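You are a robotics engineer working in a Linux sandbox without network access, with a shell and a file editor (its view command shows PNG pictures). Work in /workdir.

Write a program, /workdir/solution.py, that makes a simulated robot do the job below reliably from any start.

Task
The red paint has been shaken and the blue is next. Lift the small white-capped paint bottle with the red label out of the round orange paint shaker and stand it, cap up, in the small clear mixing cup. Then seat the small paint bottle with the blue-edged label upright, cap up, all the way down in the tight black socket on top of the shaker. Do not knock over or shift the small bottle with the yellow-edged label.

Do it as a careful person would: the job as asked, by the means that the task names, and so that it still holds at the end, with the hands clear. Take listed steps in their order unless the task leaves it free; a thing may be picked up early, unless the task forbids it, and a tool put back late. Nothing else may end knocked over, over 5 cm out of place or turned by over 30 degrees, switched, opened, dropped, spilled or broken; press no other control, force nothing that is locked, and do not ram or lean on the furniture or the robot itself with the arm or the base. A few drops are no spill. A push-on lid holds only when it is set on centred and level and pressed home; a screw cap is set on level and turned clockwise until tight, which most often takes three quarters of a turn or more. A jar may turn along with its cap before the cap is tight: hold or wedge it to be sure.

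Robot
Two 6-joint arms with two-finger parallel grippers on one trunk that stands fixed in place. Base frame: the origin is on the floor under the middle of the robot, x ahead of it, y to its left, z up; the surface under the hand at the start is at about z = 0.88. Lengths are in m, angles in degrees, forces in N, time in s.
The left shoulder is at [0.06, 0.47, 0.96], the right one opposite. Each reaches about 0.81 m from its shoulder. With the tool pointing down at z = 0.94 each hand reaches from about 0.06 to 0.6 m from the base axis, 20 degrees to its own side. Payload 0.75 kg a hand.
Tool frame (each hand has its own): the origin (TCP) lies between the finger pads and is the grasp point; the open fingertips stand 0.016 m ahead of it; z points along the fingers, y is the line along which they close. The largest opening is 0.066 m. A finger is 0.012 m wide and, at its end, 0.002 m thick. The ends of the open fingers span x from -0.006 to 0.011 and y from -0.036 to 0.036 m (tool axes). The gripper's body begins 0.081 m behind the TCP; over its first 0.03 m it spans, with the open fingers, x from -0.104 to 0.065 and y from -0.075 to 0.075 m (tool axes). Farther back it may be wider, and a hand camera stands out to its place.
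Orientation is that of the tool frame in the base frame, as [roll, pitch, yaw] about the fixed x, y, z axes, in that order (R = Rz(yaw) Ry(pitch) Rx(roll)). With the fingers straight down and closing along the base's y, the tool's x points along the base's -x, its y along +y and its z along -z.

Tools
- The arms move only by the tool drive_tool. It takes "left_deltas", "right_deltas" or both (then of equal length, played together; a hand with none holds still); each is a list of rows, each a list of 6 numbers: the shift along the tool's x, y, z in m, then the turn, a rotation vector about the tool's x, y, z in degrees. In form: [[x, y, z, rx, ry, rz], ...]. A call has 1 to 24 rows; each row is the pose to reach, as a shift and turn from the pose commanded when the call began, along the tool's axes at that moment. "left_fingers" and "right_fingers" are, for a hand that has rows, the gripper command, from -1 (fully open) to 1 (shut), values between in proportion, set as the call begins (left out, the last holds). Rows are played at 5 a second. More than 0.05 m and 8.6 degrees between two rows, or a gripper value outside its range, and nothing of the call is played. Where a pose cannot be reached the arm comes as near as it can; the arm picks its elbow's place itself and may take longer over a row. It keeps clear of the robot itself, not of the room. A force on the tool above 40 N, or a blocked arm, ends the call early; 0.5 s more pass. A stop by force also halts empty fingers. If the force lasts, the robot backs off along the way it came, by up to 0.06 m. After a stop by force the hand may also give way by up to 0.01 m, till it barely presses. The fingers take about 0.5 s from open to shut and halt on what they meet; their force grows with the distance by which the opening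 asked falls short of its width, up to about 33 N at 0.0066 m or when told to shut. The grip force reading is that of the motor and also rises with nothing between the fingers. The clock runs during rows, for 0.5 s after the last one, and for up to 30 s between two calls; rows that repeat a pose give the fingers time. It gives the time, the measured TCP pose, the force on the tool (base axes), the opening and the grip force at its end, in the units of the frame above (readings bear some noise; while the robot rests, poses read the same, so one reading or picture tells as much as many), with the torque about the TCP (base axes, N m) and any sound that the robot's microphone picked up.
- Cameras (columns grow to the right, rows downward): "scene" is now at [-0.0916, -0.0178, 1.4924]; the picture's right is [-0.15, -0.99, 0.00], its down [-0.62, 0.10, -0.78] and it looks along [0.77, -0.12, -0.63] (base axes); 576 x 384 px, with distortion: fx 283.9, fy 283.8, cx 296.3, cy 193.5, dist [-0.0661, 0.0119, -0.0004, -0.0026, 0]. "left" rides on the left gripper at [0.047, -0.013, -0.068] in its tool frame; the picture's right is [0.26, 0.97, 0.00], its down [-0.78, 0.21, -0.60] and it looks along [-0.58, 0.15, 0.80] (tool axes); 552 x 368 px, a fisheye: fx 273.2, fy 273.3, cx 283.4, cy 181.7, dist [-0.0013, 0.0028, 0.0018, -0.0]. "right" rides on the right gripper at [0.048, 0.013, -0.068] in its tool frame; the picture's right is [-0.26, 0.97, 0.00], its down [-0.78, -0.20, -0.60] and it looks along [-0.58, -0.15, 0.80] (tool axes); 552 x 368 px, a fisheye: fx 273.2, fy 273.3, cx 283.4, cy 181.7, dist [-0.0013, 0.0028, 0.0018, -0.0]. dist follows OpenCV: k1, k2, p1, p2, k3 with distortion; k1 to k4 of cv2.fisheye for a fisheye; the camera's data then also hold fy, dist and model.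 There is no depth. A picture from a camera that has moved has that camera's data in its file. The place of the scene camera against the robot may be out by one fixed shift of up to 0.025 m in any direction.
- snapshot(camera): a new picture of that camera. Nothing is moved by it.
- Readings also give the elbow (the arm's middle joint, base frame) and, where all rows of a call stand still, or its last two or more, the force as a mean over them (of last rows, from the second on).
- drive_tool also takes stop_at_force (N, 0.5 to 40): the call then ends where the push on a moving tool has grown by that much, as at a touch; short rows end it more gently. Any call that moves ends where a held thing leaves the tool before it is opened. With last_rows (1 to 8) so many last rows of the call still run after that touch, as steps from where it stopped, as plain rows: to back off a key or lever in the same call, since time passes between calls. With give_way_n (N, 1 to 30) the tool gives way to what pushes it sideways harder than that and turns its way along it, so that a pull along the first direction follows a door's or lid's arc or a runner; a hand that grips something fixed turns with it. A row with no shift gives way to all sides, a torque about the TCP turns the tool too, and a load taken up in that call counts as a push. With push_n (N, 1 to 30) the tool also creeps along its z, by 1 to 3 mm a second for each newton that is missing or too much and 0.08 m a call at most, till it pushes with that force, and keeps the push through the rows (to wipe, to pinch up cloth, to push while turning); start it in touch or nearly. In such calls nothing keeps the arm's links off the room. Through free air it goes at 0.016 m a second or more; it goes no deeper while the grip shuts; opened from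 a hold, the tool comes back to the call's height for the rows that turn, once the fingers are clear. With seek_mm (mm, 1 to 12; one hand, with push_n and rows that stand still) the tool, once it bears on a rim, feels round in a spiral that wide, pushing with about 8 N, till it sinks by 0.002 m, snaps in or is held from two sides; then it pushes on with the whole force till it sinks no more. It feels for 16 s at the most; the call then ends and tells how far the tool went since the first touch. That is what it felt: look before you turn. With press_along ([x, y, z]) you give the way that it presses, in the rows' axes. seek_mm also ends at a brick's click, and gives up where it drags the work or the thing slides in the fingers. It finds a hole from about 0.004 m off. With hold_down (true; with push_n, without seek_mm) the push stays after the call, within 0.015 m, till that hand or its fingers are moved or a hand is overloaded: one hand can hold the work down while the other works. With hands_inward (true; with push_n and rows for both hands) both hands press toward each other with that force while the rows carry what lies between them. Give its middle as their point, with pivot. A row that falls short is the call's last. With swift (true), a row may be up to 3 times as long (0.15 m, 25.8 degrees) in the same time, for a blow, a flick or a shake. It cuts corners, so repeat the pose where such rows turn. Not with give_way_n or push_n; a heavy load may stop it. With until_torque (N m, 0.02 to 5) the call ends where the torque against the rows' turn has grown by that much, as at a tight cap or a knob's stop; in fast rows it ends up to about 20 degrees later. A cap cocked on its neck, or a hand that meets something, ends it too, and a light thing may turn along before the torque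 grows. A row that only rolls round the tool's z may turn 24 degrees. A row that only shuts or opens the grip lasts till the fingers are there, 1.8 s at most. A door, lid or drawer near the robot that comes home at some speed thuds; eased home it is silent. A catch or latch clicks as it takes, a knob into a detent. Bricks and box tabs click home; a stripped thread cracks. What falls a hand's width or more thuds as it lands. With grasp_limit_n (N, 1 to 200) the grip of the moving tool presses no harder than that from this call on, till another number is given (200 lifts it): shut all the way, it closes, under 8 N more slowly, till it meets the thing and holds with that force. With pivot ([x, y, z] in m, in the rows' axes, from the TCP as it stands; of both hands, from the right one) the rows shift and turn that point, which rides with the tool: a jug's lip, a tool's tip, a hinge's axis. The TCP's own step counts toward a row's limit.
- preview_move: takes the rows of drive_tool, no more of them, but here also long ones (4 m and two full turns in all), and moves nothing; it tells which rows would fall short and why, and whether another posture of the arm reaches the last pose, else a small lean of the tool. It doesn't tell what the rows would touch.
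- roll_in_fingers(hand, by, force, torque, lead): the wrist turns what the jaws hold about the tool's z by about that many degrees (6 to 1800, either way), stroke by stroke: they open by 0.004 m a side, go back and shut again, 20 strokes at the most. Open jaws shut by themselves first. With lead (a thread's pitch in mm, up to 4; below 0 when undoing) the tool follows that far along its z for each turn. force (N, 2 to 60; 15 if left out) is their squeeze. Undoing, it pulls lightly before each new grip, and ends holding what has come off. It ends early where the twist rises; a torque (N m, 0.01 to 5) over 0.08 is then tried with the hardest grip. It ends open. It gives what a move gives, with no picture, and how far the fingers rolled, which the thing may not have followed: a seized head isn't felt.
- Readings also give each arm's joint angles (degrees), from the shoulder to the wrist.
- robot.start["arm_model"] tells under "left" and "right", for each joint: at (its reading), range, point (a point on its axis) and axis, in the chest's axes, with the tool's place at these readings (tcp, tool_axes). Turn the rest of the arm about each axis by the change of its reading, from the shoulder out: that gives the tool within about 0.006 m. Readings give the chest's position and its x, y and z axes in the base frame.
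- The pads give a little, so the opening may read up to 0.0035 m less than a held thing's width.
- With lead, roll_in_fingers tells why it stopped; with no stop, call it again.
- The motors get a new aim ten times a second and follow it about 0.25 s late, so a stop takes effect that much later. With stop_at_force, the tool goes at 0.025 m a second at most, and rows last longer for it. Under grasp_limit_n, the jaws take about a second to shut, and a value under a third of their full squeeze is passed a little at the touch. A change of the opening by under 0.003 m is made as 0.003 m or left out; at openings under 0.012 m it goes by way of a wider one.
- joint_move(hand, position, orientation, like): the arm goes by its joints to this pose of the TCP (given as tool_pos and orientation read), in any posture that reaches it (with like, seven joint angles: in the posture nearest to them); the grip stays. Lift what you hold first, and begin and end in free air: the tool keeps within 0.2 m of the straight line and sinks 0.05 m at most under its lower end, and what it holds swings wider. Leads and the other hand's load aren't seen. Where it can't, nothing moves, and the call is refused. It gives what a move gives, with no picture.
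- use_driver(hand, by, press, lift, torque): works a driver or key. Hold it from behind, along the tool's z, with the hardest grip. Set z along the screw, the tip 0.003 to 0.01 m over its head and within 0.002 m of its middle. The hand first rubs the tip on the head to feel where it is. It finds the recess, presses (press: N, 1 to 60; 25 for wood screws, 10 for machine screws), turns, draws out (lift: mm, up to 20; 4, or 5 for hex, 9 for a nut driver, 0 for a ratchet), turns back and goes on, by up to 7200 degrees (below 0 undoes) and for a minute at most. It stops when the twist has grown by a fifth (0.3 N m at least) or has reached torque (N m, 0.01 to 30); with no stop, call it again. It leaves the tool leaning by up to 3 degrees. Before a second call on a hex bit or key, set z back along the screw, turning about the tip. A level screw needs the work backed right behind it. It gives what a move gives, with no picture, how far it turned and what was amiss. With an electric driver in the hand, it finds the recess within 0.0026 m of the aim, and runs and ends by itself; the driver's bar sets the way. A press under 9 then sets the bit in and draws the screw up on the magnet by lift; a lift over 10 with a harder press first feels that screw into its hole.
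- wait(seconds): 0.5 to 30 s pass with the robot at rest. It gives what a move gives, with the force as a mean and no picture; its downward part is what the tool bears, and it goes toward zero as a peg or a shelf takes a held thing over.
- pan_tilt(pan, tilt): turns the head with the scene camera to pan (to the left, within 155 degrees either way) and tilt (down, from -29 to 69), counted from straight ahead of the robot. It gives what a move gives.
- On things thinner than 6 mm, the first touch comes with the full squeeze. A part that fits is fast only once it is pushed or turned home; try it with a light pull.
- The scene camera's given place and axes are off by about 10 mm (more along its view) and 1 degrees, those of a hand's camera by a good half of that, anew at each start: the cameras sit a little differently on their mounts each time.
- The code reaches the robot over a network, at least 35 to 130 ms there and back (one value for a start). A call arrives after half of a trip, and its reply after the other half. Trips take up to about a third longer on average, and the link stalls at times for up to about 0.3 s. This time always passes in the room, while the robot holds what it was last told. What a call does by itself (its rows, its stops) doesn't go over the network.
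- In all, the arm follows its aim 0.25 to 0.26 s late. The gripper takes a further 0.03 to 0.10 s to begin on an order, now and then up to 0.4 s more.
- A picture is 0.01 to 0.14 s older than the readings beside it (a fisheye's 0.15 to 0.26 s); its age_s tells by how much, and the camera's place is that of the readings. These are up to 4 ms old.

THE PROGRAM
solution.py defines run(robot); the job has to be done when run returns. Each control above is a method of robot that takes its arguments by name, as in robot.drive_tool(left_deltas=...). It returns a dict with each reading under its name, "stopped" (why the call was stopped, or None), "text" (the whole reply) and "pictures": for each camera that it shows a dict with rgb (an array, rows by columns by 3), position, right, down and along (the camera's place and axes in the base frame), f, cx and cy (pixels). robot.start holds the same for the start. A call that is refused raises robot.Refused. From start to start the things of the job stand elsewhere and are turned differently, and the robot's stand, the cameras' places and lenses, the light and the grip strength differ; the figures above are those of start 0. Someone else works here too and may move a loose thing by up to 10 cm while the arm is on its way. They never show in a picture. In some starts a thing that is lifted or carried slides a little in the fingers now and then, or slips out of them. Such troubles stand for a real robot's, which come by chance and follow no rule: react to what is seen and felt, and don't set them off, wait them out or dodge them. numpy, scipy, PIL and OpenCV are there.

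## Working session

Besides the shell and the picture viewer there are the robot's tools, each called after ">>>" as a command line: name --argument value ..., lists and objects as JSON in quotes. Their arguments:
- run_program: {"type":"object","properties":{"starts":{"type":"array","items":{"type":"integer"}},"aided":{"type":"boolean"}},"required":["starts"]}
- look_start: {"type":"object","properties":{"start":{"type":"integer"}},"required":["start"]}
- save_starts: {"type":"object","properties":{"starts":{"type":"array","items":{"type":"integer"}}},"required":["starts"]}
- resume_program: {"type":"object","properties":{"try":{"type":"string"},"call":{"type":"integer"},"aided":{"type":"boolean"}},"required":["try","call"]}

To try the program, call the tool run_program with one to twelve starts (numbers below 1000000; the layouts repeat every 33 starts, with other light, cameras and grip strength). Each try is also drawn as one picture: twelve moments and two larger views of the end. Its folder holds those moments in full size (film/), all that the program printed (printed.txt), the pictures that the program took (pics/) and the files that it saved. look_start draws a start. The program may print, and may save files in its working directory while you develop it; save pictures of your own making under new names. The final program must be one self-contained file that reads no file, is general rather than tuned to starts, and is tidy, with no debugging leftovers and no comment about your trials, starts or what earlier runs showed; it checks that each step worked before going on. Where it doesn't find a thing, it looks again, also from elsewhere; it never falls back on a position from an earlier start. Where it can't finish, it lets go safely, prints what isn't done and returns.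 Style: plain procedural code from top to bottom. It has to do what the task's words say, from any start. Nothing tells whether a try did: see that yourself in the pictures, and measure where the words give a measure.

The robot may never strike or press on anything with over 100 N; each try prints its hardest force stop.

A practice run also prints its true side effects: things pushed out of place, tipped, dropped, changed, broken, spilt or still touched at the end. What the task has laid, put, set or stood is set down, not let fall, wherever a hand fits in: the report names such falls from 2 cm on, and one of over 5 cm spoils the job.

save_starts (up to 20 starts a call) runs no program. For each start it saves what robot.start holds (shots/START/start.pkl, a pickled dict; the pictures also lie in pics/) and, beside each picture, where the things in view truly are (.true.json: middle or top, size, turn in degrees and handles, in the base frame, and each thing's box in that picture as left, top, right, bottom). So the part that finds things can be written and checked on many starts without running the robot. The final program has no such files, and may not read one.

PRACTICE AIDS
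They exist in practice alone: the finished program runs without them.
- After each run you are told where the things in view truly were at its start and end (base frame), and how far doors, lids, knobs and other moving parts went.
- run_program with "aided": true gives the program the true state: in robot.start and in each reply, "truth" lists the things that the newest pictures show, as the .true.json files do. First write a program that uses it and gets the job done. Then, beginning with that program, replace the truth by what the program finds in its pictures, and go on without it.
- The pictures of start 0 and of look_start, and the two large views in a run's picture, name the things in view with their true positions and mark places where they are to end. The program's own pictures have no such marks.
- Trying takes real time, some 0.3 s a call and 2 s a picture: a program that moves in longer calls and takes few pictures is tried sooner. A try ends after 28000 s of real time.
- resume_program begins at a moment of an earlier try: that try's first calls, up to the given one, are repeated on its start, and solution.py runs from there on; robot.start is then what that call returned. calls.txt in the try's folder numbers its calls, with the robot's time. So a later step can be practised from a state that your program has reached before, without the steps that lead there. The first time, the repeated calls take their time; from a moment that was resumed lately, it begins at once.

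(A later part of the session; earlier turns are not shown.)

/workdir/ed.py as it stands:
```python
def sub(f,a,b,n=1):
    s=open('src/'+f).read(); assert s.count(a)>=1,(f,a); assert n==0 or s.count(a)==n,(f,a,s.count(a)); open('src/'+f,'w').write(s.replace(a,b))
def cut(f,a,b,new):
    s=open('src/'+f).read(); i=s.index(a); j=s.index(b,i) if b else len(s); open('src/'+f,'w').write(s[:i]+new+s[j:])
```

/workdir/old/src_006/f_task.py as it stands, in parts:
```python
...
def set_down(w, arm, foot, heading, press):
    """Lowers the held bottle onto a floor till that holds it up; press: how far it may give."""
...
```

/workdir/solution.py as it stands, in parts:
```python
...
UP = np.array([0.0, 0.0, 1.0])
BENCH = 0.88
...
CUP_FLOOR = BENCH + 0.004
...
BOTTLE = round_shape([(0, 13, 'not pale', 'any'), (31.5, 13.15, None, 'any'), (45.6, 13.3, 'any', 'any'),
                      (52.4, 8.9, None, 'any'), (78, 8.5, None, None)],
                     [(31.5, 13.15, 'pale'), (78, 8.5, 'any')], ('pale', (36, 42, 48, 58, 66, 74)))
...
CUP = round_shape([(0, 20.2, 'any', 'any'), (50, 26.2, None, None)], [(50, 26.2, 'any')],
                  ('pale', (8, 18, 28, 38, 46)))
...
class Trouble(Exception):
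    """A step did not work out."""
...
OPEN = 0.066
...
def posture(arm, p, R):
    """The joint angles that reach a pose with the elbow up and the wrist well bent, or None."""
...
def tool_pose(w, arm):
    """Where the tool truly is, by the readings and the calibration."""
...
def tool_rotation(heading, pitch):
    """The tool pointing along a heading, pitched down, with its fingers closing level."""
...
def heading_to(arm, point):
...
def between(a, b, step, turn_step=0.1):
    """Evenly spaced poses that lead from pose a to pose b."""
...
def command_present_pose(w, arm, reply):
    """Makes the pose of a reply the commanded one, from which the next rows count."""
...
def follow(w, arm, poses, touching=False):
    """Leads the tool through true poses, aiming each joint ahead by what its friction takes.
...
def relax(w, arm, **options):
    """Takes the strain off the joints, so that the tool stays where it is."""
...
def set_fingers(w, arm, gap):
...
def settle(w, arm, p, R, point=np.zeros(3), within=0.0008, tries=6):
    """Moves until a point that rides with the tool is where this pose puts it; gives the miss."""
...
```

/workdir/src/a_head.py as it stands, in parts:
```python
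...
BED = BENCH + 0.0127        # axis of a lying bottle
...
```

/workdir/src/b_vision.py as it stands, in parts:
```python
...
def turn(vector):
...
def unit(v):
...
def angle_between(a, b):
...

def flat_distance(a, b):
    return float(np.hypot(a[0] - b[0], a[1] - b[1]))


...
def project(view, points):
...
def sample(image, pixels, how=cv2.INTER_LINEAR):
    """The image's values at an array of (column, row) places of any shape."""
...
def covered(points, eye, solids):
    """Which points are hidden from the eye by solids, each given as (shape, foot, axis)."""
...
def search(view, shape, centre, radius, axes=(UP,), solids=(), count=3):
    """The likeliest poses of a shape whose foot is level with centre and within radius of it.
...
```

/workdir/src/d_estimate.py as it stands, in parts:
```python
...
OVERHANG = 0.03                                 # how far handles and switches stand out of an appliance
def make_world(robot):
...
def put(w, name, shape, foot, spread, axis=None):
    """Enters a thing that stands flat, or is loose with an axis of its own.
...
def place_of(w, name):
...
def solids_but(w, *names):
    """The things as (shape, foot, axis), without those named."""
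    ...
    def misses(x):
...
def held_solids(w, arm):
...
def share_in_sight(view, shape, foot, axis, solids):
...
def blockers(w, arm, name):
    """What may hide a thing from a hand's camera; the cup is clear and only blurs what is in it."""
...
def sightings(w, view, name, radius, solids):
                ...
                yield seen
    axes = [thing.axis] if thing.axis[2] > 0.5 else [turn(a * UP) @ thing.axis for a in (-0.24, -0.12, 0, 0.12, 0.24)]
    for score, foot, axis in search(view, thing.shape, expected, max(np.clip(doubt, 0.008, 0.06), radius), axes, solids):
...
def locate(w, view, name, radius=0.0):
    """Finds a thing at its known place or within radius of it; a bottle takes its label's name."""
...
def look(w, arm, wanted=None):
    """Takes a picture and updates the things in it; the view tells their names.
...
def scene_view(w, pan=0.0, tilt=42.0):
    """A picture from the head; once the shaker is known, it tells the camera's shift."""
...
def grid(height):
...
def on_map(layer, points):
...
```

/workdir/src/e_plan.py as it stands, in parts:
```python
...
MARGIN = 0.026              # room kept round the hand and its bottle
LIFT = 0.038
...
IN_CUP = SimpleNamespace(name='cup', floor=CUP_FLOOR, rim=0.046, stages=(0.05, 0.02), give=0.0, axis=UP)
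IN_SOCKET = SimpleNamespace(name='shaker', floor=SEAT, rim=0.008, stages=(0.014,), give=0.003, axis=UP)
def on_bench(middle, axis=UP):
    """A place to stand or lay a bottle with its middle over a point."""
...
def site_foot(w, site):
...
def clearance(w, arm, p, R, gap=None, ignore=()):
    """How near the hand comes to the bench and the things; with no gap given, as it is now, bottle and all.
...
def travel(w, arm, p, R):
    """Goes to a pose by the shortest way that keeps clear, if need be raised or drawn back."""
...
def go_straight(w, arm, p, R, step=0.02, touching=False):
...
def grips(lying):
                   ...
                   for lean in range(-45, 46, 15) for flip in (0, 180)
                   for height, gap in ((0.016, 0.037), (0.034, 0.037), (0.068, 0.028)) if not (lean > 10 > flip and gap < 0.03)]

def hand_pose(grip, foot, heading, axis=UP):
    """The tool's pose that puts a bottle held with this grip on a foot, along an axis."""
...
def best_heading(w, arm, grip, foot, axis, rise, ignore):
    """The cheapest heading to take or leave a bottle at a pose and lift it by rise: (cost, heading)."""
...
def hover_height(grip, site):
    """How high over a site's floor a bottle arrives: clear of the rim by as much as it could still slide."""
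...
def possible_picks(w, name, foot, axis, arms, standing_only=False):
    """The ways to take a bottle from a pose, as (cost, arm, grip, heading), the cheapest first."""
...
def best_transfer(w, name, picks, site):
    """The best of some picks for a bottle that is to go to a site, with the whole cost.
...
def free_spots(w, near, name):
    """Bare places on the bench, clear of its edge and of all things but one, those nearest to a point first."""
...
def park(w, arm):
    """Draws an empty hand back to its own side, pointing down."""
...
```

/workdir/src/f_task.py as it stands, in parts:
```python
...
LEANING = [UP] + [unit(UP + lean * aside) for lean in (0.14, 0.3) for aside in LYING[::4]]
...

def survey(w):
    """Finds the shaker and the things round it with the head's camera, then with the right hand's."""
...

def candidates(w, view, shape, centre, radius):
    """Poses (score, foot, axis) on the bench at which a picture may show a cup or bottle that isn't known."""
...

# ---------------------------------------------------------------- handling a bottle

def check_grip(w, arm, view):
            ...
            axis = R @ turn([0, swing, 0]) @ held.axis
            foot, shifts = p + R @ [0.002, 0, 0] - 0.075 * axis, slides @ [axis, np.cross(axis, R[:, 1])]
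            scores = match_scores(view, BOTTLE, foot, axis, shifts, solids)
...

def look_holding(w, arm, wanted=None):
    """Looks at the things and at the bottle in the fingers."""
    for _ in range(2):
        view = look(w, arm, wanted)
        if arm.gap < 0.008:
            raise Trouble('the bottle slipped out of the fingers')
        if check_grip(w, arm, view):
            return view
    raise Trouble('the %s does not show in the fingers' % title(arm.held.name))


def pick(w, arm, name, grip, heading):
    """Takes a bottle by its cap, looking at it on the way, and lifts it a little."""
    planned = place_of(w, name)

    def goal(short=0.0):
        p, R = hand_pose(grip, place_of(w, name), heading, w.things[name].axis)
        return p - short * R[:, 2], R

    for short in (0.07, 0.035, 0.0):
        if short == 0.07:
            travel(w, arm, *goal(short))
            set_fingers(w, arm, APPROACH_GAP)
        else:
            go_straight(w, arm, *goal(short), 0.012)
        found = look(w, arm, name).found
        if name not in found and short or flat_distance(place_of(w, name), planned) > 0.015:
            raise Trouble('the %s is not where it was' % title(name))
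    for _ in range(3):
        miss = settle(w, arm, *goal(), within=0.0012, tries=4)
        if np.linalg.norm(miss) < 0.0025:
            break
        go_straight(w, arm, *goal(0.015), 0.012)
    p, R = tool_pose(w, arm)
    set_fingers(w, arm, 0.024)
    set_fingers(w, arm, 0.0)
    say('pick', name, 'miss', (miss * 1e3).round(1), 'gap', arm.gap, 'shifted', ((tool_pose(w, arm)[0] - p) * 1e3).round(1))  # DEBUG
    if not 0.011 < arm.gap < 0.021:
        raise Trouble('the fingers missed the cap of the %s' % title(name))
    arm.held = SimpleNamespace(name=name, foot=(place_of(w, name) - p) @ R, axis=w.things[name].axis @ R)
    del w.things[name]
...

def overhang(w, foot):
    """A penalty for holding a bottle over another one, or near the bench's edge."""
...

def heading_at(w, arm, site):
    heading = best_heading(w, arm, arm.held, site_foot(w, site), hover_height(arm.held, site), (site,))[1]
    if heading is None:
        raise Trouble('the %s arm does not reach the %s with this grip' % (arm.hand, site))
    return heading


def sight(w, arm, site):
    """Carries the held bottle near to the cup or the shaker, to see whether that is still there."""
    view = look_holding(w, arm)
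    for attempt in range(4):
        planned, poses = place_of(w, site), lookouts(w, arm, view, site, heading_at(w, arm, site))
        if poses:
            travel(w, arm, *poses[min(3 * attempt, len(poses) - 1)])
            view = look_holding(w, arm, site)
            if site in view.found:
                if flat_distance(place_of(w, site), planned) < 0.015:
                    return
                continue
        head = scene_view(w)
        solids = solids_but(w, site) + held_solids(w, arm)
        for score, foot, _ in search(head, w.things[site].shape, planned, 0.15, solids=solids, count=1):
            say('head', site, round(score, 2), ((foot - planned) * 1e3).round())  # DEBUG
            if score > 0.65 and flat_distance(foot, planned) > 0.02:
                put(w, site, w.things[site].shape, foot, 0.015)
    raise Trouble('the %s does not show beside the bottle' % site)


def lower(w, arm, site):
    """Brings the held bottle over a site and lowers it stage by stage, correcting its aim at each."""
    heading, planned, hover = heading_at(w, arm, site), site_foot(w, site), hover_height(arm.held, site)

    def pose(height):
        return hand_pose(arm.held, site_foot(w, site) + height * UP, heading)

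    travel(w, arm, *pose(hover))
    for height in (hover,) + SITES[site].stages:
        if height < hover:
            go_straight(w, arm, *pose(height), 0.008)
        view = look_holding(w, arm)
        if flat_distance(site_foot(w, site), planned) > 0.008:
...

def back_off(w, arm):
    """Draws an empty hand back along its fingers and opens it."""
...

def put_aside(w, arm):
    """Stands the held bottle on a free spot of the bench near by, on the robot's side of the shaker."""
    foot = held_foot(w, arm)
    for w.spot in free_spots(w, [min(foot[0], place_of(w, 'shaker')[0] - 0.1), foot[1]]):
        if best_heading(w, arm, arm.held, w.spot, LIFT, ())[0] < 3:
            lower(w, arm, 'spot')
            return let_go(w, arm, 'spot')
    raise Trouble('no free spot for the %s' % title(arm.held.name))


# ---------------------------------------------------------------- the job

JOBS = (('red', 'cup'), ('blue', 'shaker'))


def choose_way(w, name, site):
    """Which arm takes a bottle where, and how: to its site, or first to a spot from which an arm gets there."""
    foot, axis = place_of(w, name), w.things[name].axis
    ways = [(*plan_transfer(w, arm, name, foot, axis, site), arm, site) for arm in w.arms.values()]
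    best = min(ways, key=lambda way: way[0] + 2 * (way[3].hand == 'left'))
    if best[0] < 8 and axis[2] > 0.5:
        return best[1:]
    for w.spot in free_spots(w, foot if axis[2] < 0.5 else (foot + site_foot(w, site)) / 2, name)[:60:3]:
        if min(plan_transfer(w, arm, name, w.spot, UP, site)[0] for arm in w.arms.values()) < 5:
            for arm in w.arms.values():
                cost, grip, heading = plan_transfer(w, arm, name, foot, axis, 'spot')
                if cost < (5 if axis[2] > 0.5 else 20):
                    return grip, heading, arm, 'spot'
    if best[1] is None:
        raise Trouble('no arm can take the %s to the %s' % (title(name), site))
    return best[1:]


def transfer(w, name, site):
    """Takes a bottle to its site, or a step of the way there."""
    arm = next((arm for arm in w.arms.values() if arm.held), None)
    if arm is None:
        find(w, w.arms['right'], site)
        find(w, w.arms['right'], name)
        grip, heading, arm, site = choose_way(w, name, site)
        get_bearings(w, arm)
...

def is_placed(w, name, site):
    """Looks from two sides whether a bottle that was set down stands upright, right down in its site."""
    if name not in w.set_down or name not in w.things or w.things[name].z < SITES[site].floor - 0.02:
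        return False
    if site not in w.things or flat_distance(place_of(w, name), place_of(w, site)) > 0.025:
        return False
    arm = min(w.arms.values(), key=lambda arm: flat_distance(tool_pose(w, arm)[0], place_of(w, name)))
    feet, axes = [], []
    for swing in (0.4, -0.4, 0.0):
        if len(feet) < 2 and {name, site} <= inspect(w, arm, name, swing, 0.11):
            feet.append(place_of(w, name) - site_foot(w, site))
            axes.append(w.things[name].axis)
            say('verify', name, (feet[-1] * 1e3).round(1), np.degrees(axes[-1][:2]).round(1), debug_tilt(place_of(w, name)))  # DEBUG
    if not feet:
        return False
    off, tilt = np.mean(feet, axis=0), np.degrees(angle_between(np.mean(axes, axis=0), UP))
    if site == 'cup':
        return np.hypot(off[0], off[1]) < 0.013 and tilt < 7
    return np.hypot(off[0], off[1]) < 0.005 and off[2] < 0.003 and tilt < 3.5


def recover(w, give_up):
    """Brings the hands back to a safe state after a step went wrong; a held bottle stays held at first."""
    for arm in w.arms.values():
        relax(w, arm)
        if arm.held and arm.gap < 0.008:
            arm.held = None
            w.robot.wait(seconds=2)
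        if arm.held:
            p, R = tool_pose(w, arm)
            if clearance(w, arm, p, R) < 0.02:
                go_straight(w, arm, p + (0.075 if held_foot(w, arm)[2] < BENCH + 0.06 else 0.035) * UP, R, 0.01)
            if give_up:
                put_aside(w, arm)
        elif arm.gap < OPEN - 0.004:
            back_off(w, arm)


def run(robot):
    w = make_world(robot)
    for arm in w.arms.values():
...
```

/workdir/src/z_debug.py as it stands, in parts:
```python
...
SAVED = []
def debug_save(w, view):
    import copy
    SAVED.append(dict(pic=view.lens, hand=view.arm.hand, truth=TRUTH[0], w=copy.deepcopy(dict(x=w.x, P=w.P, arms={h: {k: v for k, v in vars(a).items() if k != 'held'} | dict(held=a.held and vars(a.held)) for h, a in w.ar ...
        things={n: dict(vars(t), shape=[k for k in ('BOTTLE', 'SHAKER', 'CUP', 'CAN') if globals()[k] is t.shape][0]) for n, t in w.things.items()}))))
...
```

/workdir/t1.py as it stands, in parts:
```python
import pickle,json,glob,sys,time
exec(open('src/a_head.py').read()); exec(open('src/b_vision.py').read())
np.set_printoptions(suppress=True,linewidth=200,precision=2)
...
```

```bash
cd /workdir && python3 - <<'P'
from ed import *
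sub('b_vision.py','''def flat_distance(''','''def is_lying(axis):
    return axis[2] < 0.5


def flat_distance(''')
sub('d_estimate.py',"axes = [thing.axis] if thing.axis[2] > 0.5 else [turn(a * UP) @ thing.axis for a in (-0.24, -0.12, 0, 0.12, 0.24)]","axes = [turn(a * UP) @ thing.axis for a in (-0.24, -0.12, 0, 0.12, 0.24)] if is_lying(thing.axis) else [thing.axis]")
sub('e_plan.py'," if not (lean > 10 > flip and gap < 0.03)]","]")
cut('f_task.py','def candidates(','# ---------------------------------------------------------------- handling','''def candidates(w, view, shape, centre, radius, lying):
    """Poses (foot, axis) on the bench at which a picture may show a cup or bottle that isn't known."""
    solids = solids_but(w, 'cup')
    found = search(view, shape, np.r_[centre[:2], BENCH], radius, solids=solids, count=12)
    if lying:
        found += search(view, shape, np.r_[centre[:2], BED], radius, LYING, solids, count=12)
    return [(foot, axis) for score, foot, axis in sorted(found, key=lambda candidate: -candidate[0])
            if score > 0.4 and is_on_bench(w, foot + 0.035 * axis) and is_vacant(w, shape, foot + 0.035 * axis)][:6]


def discover(w, view, shape, centre, radius):
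    """Enters the cup or the bottles that a hand's picture shows round a point: standing, lying or leaning."""
    found = candidates(w, view, shape, centre, radius, shape is BOTTLE)
    for site in (IN_CUP, IN_SOCKET):
        if shape is BOTTLE and site.name in view.found:
            found += [pose for _, *pose in search(view, shape, site_foot(w, site), 0.01, LEANING, solids_but(w), 1)]
    for foot, axis in found:
        key = 'cup' if shape is CUP else 'bottle %d' % len(w.x)
        note('discover', key, foot.round(3), axis.round(2))  # DEBUG
        if key not in w.things:
            put(w, key, shape, foot, 0.003, None if foot[2] == BENCH else axis)
            if not locate(w, view, key):
                del w.things[key]


def changes(w, view):
    """Places where a picture from the head shows something that the bench's map doesn't, the plainest first."""
    first, places = w.bench.view, grid(BED)
    pixels = project(first, places)
    new = np.linalg.norm(sample(view.opponent, pixels) - sample(first.opponent, pixels), axis=2) > 13
    new &= (sample(view.colours['pale'], pixels) > 0.3) & is_on_bench(w, places)
    new[new] = ~covered(places[new], first.p, solids_but(w))
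    weight, found = cv2.GaussianBlur(new.astype(np.float32), (0, 0), 1.5), []
    while weight.max() > 0.2 and len(found) < 4:
        found.append(places[np.unravel_index(weight.argmax(), weight.shape)])
        note('change', found[-1].round(3), weight.max().round(2))  # DEBUG
        weight[np.linalg.norm(places - found[-1], axis=2) < 0.06] = 0
    return found


def places_to_search(w, arm, name, shape):
    """Points and distances from which to look for a lost thing: where it fell, where the head sees one, all round."""
    shaker = place_of(w, 'shaker')
    if name in w.dropped:
        yield np.r_[w.dropped.pop(name)[:2], BED], 0.2
    park(w, arm)
    view = scene_view(w, *w.bench.view.aim)
    yield from [(place, 0.16) for place in changes(w, view)]
    yield from [(place_of(w, site) + 0.05 * UP, 0.16) for site in ('cup', 'shaker') if site in w.things]
    yield from [(foot + 0.035 * UP, 0.16) for foot, _ in candidates(w, view, shape, shaker, 0.35, False)[:3]]
    for shift in ((-0.1, 0.1, 0), (-0.1, -0.1, 0), (0.07, 0.07, 0), (0.07, -0.08, 0), (-0.1, 0.25, 0)):
        yield shaker + shift, 0.24


def find(w, arm, name):
    """Makes sure where a thing is: at its last place, or wherever the head or the hand sees it."""
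    get_bearings(w, arm)
    if confirm(w, arm, name):
        return
    if name == 'shaker':
        return survey(w)
    shape = CUP if name == 'cup' else BOTTLE
    for point, distance in places_to_search(w, arm, name, shape):
        view = look_at(w, arm, point, distance, pitch=77)
        if view:
            discover(w, view, shape, point, 0.7 * distance)
            if confirm(w, arm, name):
                return
    raise Trouble('the %s is nowhere to be seen' % title(name))


''')
sub('f_task.py','''def survey(w):''','''def is_on_bench(w, points):
    """Whether points lie on the open part of the bench round the shaker."""
    near = np.linalg.norm((points - place_of(w, 'shaker'))[..., :2], axis=-1) < 0.45
    return near & (points[..., 0] > w.bench.front - 0.02) & (on_map(w.bench.room, points) > -OVERHANG)


def survey(w):''')
sub('f_task.py',"p + R @ [0.002, 0, 0] - 0.075 * axis, slides","p + R @ [0.002, 0, 0] - 0.077 * axis, slides")
cut('f_task.py','def look_holding(','def overhang(','''def look_holding(w, arm, wanted=None):
    """Looks at the things and at the bottle in the fingers, unless that is only being shifted."""
    for _ in range(2):
        view = look(w, arm, wanted)
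        if arm.gap < 0.008:
            raise Trouble('the bottle slipped out of the fingers')
        if not arm.held.stands or check_grip(w, arm, view):
            return view
    raise Trouble('the %s does not show in the fingers' % title(arm.held.name))


def pick(w, arm, name, grip, heading):
    """Takes a bottle, looking at it on the way, and lifts it a little."""
    planned, lying = place_of(w, name), is_lying(w.things[name].axis)
    flip = np.pi * (grip.axis[0] > 0)
    swing = heading - np.arctan2(w.things[name].axis[1], w.things[name].axis[0]) - flip
    w.misses.append((arm.hand, grip.foot))

    def goal(short=0.0):
        axis = w.things[name].axis
        p, R = hand_pose(grip, place_of(w, name), np.arctan2(axis[1], axis[0]) + flip + swing if lying else heading, axis)
        return p - short * R[:, 2], R

    travel(w, arm, *goal(0.07))
    for short in (0.07, 0.035, 0.0):
        if short < 0.07:
            go_straight(w, arm, *goal(short), 0.012)
        found = look(w, arm, name).found
        if flat_distance(place_of(w, name), planned) > 0.015 or name not in found and short and not lying:
            raise Trouble('the %s is not where it was' % title(name))
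        if short == 0.07:
            set_fingers(w, arm, grip.gap)
    for _ in range(3):
        miss = settle(w, arm, *goal(), within=0.0012, tries=4)
        if np.linalg.norm(miss) < 0.0025:
            break
        go_straight(w, arm, *goal(0.015), 0.012)
    p, R = tool_pose(w, arm)
    set_fingers(w, arm, grip.width + 0.007)
    set_fingers(w, arm, 0.0)
    say('pick', name, 'miss', (miss * 1e3).round(1), 'gap', arm.gap, 'shifted', ((tool_pose(w, arm)[0] - p) * 1e3).round(1), debug_tilt(place_of(w, name) + .037 * (w.things[name].axis - UP)), (place_of(w, name) + .037 * w.things[name].axis).round(3))  # DEBUG
    if not -0.006 < arm.gap - grip.width < 0.004:
        raise Trouble('the fingers missed the %s' % title(name))
    arm.held = SimpleNamespace(name=name, **vars(grip))
    if not lying:
        arm.held.foot, arm.held.axis = (place_of(w, name) - p) @ R, w.things[name].axis @ R
    del w.things[name]
    w.set_down.discard(name)
    w.misses.clear()


def lift(w, arm, height):
    p, R = tool_pose(w, arm)
    go_straight(w, arm, p + height * UP, R, 0.008, touching=True)


def lookouts(w, arm, view, site, heading):
    """Free poses from which the cup or the shaker shows beside the held bottle, the best first."""
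    shape, foot = w.things[site.name].shape, site_foot(w, site)
    ahead, aside = np.array([[np.cos(heading), np.sin(heading), 0], [-np.sin(heading), np.cos(heading), 0]])
    trial, rated = SimpleNamespace(**vars(view)), []
    for rise in (hover_height(arm.held, site), 0.055, 0.03):
        for back in (0.03, 0.06, 0.09, 0.12):
            for side in (0.045, 0.0, -0.045):
                p, R = hand_pose(arm.held, foot + rise * UP - back * ahead + side * aside, heading)
                room = clearance(w, arm, p, R)
                if posture(arm, p, R) is not None and room > 0.012:
                    trial.p, trial.R = p + R @ arm.mount[0], R @ arm.mount[1]
                    bottle = BOTTLE, p + R @ arm.held.foot, UP
                    share = share_in_sight(trial, shape, place_of(w, site.name), UP, solids_but(w, site.name) + [bottle])
                    rated.append((min(share, 0.85) + 30 * min(room, MARGIN) - 2 * back - overhang(w, bottle[1]), p, R))
    return [(p, R) for _, p, R in sorted(rated, key=lambda entry: -entry[0])]


''')
cut('f_task.py','def heading_at(','def back_off(','''def heading_at(w, arm, site):
    """The best heading to leave the held bottle at a site: (cost, heading)."""
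    return best_heading(w, arm, arm.held, site_foot(w, site), site.axis, hover_height(arm.held, site), (site.name,))


def reach_for(w, arm, site):
    heading = heading_at(w, arm, site)[1]
    if heading is None:
        raise Trouble('the %s arm does not reach the %s with this grip' % (arm.hand, site.name))
    return heading


def sight(w, arm, site):
    """Makes sure that the cup or the shaker is still there, if need be from a place near to it."""
    view, name = look_holding(w, arm), site.name
    if name == 'bench' or name == 'shaker' and name in view.found:
        return
    for attempt in range(4):
        planned, poses = place_of(w, name), lookouts(w, arm, view, site, reach_for(w, arm, site))
        if poses:
            travel(w, arm, *poses[min(3 * attempt, len(poses) - 1)])
            view = look_holding(w, arm, name)
            if name in view.found:
                if flat_distance(place_of(w, name), planned) < 0.015:
                    return
                continue
        head = scene_view(w)
        solids = solids_but(w, name) + held_solids(w, arm)
        for score, foot, _ in search(head, w.things[name].shape, planned, 0.15, solids=solids, count=1):
            say('head', name, round(score, 2), ((foot - planned) * 1e3).round())  # DEBUG
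            if score > 0.65 and flat_distance(foot, planned) > 0.02:
                put(w, name, w.things[name].shape, foot, 0.015)
    raise Trouble('the %s does not show beside the bottle' % name)


def lower(w, arm, site):
    """Brings the held bottle over a site and lowers it stage by stage, correcting its aim at each."""
    heading, planned, hover = reach_for(w, arm, site), site_foot(w, site), hover_height(arm.held, site)

    def pose(height):
        return hand_pose(arm.held, site_foot(w, site) + height * UP, heading, site.axis)

    travel(w, arm, *pose(hover))
    for height in (hover,) + site.stages:
        if height < hover:
            go_straight(w, arm, *pose(height), 0.008)
        view = look_holding(w, arm)
        if flat_distance(site_foot(w, site), planned) > 0.008:
            raise Trouble('the %s has been moved' % site.name)
        miss = settle(w, arm, *pose(height), arm.held.foot, 0.0008 if site is IN_SOCKET else 0.002)
        say('stage', site.name, height, 'miss', (miss * 1e3).round(1), site.name in view.found)  # DEBUG
    if site.name in w.things and site.name not in view.found:
        shape, foot = w.things[site.name].shape, place_of(w, site.name)
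        if share_in_sight(view, shape, foot, UP, blockers(w, arm, site.name)) > 0.25:
            raise Trouble('the %s does not show under the bottle' % site.name)
    go_straight(w, arm, *pose(0.005), 0.005)
    for depth in np.arange(-0.001, site.give + 0.0125, 0.002):
        go_straight(w, arm, *pose(-depth), 0.006, touching=True)
        say('down', round(depth, 3), ((held_foot(w, arm) - site_foot(w, site)) * 1e3).round(1), w.robot.calls[-1][2][arm.hand + '_contact_force'])  # DEBUG
        if held_foot(w, arm)[2] - site.floor + depth > 0.003 and depth > site.give:
            break
    look_holding(w, arm)
    if held_foot(w, arm)[2] > site.floor + 0.005 and not is_lying(site.axis):
        raise Trouble('the %s does not go right down' % title(arm.held.name))


def let_go(w, arm, site):
    """Opens the fingers round the bottle that was set down, and backs away."""
    held, (_, foot, axis) = arm.held, held_solids(w, arm)[0]
    put(w, held.name, BOTTLE, np.r_[foot[:2], site.floor], 0.003, None if site.floor == BENCH else axis)
    arm.held = None
    w.set_down.add(held.name)
    relax(w, arm)
    set_fingers(w, arm, held.width + 0.007)
    back_off(w, arm)


''')
cut('f_task.py','def put_aside(','def is_placed(','''def put_aside(w, arm):
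    """Leaves the held bottle on a free spot of the bench near by, on the robot's side of the shaker."""
    _, foot, axis = held_solids(w, arm)[0]
    for spot in free_spots(w, [min(foot[0], place_of(w, 'shaker')[0] - 0.1), foot[1]], None):
        site = on_bench(spot, UP if arm.held.stands else unit(axis * [1, 1, 0]))
        if heading_at(w, arm, site)[0] < 6:
            lower(w, arm, site)
            return let_go(w, arm, site)
    raise Trouble('no free spot for the %s' % title(arm.held.name))


# ---------------------------------------------------------------- the job

JOBS = (('red', IN_CUP), ('blue', IN_SOCKET))


def choose_way(w, name, site):
    """How a bottle gets to its site, or else a step nearer: (arm, grip, heading, where to).

    It may first have to be stood on a spot from which an arm gets there, and before that be laid
    down so that an arm can stand it up.
    """
    foot, axis, arms = place_of(w, name), w.things[name].axis, w.arms.values()
    picks = possible_picks(w, name, foot, axis, arms)
    cost, *way = best_transfer(w, name, picks, site)
    ways = [(cost + 4 * is_lying(axis), *way, site)]
    if ways[0][0] > 9:
        for spot in free_spots(w, foot if is_lying(axis) else (foot + site_foot(w, site)) / 2, name)[:24]:
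            cost, *way = best_transfer(w, name, picks, on_bench(spot))
            if cost < min(way[0] for way in ways) - 4:
                onward = best_transfer(w, name, possible_picks(w, name, spot, UP, arms), site)[0]
                ways.append((cost + 0.5 * onward + 3 + 10 * flat_distance(spot, foot), *way, on_bench(spot)))
    if is_lying(axis) and min(way[0] for way in ways) > 16:
        for spot in free_spots(w, foot, name)[:12]:
            for bed in [on_bench(spot, direction) for direction in LYING[::4]]:
                cost, *way = best_transfer(w, name, picks[:8], bed)
                if cost < min(way[0] for way in ways) - 8:
                    onward = possible_picks(w, name, site_foot(w, bed), bed.axis, arms, True) + [(np.inf,)]
                    ways.append((cost + onward[0][0] + 4, *way, bed))
    cost, arm, grip, heading, goal = min(ways, key=lambda way: way[0])
    if cost == np.inf:
        raise Trouble('no arm can take the %s to the %s' % (title(name), site.name))
    say('plan', name, arm.hand, 'cost %.1f of' % cost, len(picks), len(ways), 'pitch %.0f' % np.degrees(np.arctan2(-grip.axis[2], -grip.axis[0])), 'hang %.3f' % -(grip.foot @ grip.axis), 'swing %.0f' % np.degrees(heading - heading_to(arm, foot)), 'from', foot.round(3), axis.round(2), 'to', goal.name, site_foot(w, goal).round(2), goal.axis.round(1))  # DEBUG
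    return arm, grip, heading, goal


def transfer(w, name, site):
    """Takes a bottle to its site, or a step of the way there; goes on with one that is already held."""
    arm = next((arm for arm in w.arms.values() if arm.held), None)
    if arm is None:
        find(w, w.arms['right'], site.name)
        find(w, w.arms['right'], name)
        arm, grip, heading, goal = choose_way(w, name, site)
        get_bearings(w, arm)
        pick(w, arm, name, grip, heading)
        arm.held.goal = goal
        lift(w, arm, LIFT)
    goal = arm.held.goal
    sight(w, arm, goal)
    lower(w, arm, goal)
    let_go(w, arm, goal)


''')
cut('f_task.py','def is_placed(',None,'''def is_placed(w, name, site):
    """Looks from two sides whether a bottle that was set down stands upright, right down in its site."""
    if name not in w.set_down or name not in w.things or w.things[name].z < site.floor - 0.02:
        return False
    if site.name not in w.things or flat_distance(place_of(w, name), site_foot(w, site)) > 0.025:
        return False
    arm = min(w.arms.values(), key=lambda arm: flat_distance(tool_pose(w, arm)[0], place_of(w, name)))
    feet, axes = [], []
    for swing in (0.4, -0.4, 0.0):
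        if len(feet) < 2 and {name, site.name} <= inspect(w, arm, name, swing, 0.11):
            feet.append(place_of(w, name) - site_foot(w, site))
            axes.append(w.things[name].axis)
            say('verify', name, (feet[-1] * 1e3).round(1), np.degrees(axes[-1][:2]).round(1), debug_tilt(place_of(w, name)))  # DEBUG
    if not feet:
        return False
    off, tilt = np.mean(feet, axis=0), np.degrees(angle_between(np.mean(axes, axis=0), UP))
    if site is IN_CUP:
        return np.hypot(off[0], off[1]) < 0.013 and tilt < 7
    return np.hypot(off[0], off[1]) < 0.005 and off[2] < 0.003 and tilt < 3.5


def recover(w, give_up):
    """Brings the hands back to a safe state after a step went wrong; a held bottle stays held at first."""
    for arm in w.arms.values():
        relax(w, arm)
        if arm.held and arm.gap < 0.008:
            w.dropped[arm.held.name], arm.held = held_foot(w, arm), None
            w.robot.wait(seconds=2)
        if arm.held:
            if clearance(w, arm, *tool_pose(w, arm)) < 0.02:
                in_cup = 'cup' in w.things and flat_distance(held_foot(w, arm), place_of(w, 'cup')) < 0.04
                lift(w, arm, max(0.03, in_cup * (CUP_FLOOR + 0.07 - held_foot(w, arm)[2])))
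            if give_up:
                put_aside(w, arm)
        elif arm.gap < OPEN - 0.004:
            back_off(w, arm)


def run(robot):
    w = make_world(robot)
    for arm in w.arms.values():
        command_present_pose(w, arm, robot.start)
    left_to_do, attempts, failed = list(JOBS), 0, 0
    while left_to_do and attempts < 24 and failed < 7:
        try:
            if failed:
                recover(w, give_up=failed > 1)
            if w.bench is None:
                survey(w)
            if is_placed(w, *left_to_do[0]):
                left_to_do.pop(0)
            else:
                attempts += 1
                transfer(w, *left_to_do[0])
            failed = 0
        except Trouble as trouble:
            say('TROUBLE', trouble)  # DEBUG
            print('Setback:', trouble)
            failed += 1
    try:
        recover(w, give_up=True)
        for arm in w.arms.values():
            park(w, arm)
    except Trouble as trouble:
        print('Setback:', trouble)
    for name, site in left_to_do:
        print('Not done: the %s is not in the %s.' % (title(name), site.name))
''')
s=open('src/z_debug.py').read()
s+='''


DROP = False
RNG = [None]; DROPPED = set()
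def debug_poses(w, arm, poses, touching):
    """practice only: lets each bottle fall once somewhere on its way"""
    if RNG[0] is None: RNG[0] = np.random.default_rng(int(w.robot.start['pictures']['scene']['rgb'].sum()) + 1)
    if DROP and arm.held and arm.held.name not in DROPPED and len(poses) > 6 and not touching:
        DROPPED.add(arm.held.name)
        k = int(len(poses) * RNG[0].uniform(0.25, 0.8))
        follow(w, arm, poses[:k])
        p, R = tool_pose(w, arm)
        follow(w, arm, between((p, R), (p, turn(np.r_[RNG[0].normal(size=2) * 0.17, 0]) @ R), 0.02))
        say('DROP', arm.held.name, held_foot(w, arm).round(3))
        set_fingers(w, arm, 0.03); set_fingers(w, arm, 0.0)
        return [tool_pose(w, arm)]
    return poses
'''
s=s.replace("def debug_save(w, view):\n    import copy\n","def debug_save(w, view):\n    import copy\n")
s=s.replace("held=a.held and vars(a.held))","held=a.held and {k: v for k, v in vars(a.held).items() if k != 'goal'})")
open('src/z_debug.py','w').write(s)
P
bash mk.sh; grep -n "SITES\|w.spot\|APPROACH_GAP\|'spot'" solution.py; python3 -c "
exec(open('/workdir/solution.py').read())
a=UP@tool_rotation(0,np.radians(50)); b=turn([0,-0.04,0])@a; print(np.degrees(np.arctan2(-b[2],-b[0])))"
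```

```text
52.291831180523296
```

```bash
cd /workdir && ls && wc -l src/*.py && cat mk.sh && cat src/a_head.py
```

```text
FV.pkl
V.pkl
V2.pkl
ba.py
base.py
cal1.py
cal2.py
cal2b.py
cal3.py
cal4.py
cal5.py
calls.py
dv.py
ed.py
fit.py
geo.py
hb.py
jl.py
kin.py
lib.py
lv.py
mk.sh
mont.py
n.sh
old
pics
pl.py
runs
s.sh
shots
solution.py
src
start0
summ.py
t1.py
t2.py
t3.py
t4.py
tr.py
v
z.py
   53 src/a_head.py
  311 src/b_vision.py
  186 src/c_arm.py
  287 src/d_estimate.py
  223 src/e_plan.py
  492 src/f_task.py
   77 src/z_debug.py
 1629 total
cd /workdir; cat src/{a_head,b_vision,c_arm,d_estimate,e_plan,f_task,z_debug}.py > solution.py; python3 -c "exec(open('solution.py').read())"
"""Moves the red paint bottle from the shaker to the mixing cup, then seats the blue one.

Everything on the bench is round, so each thing is found by fitting its outline in the
pictures.  The same fits calibrate the arm and its camera while the job goes on.
Lengths are in m and angles in radians, unless a name or a comment says otherwise.
"""
from types import SimpleNamespace

import cv2
import numpy as np
from scipy.spatial.transform import Rotation

UP = np.array([0.0, 0.0, 1.0])
BENCH = 0.88
SEAT = BENCH + 0.071        # floor of the shaker's socket
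CUP_FLOOR = BENCH + 0.004
BED = BENCH + 0.0127        # axis of a lying bottle


def round_shape(profile, rings, body):
    """A body of revolution, given in mm from the foot up.

    profile: (height, radius, colour within the outline at this corner, and on the side above it);
    None leaves that piece of the outline out.  rings: (height, radius, colour above the ring) of
    circles that show as edges.  body: a colour, and heights at which the side has it.
    """
    return SimpleNamespace(profile=np.array([row[:2] for row in profile]) / 1000,
                           corners=[row[2] for row in profile], sides=[row[3] for row in profile],
                           rings=[(z / 1000, r / 1000, colour) for z, r, colour in rings],
                           colour=body[0], heights=np.array(body[1]) / 1000)


BOTTLE = round_shape([(0, 13, 'not pale', 'any'), (31.5, 13.15, None, 'any'), (45.6, 13.3, 'any', 'any'),
                      (52.4, 8.9, None, 'any'), (78, 8.5, None, None)],
                     [(31.5, 13.15, 'pale'), (78, 8.5, 'any')], ('pale', (36, 42, 48, 58, 66, 74)))
SHAKER = round_shape([(0, 56.6, 'dark', None), (4, 56.6, None, 'orange'), (46, 46.6, 'orange', 'orange'),
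                      (53, 44.8, 'orange', 'orange'), (58.2, 40, 'orange', 'orange'), (60.9, 32, 'orange', None),
                      (62, 8, None, None), (66.5, 8, None, None), (66.6, 15.8, 'dark', 'dark'),
                      (77.3, 19.7, 'dark', 'dark'), (78.9, 17.6, 'dark', None)], [], ('orange', (15, 30, 45, 55)))
CUP = round_shape([(0, 20.2, 'any', 'any'), (50, 26.2, None, None)], [(50, 26.2, 'any')],
                  ('pale', (8, 18, 28, 38, 46)))
CAN = round_shape([(0, 33.8, 'any', 'any'), (148, 34, None, None), (178, 14, None, None), (197, 6, None, None)],
                  [], ('not wood', (20, 60, 100, 140, 160)))

# Edges of a finger near its tip, in the tool frame, with y counted outward from the pad.
FINGER_EDGES = np.array([[(14.7, 17.9, -20), (7.4, 2.2, 16)], [(4, 0, 15.9), (-1.2, 0, 15.9)],
                         [(-2.9, 0.1, 14), (-16.7, 4, -24)]]) / 1000


class Trouble(Exception):
    """A step did not work out."""
```

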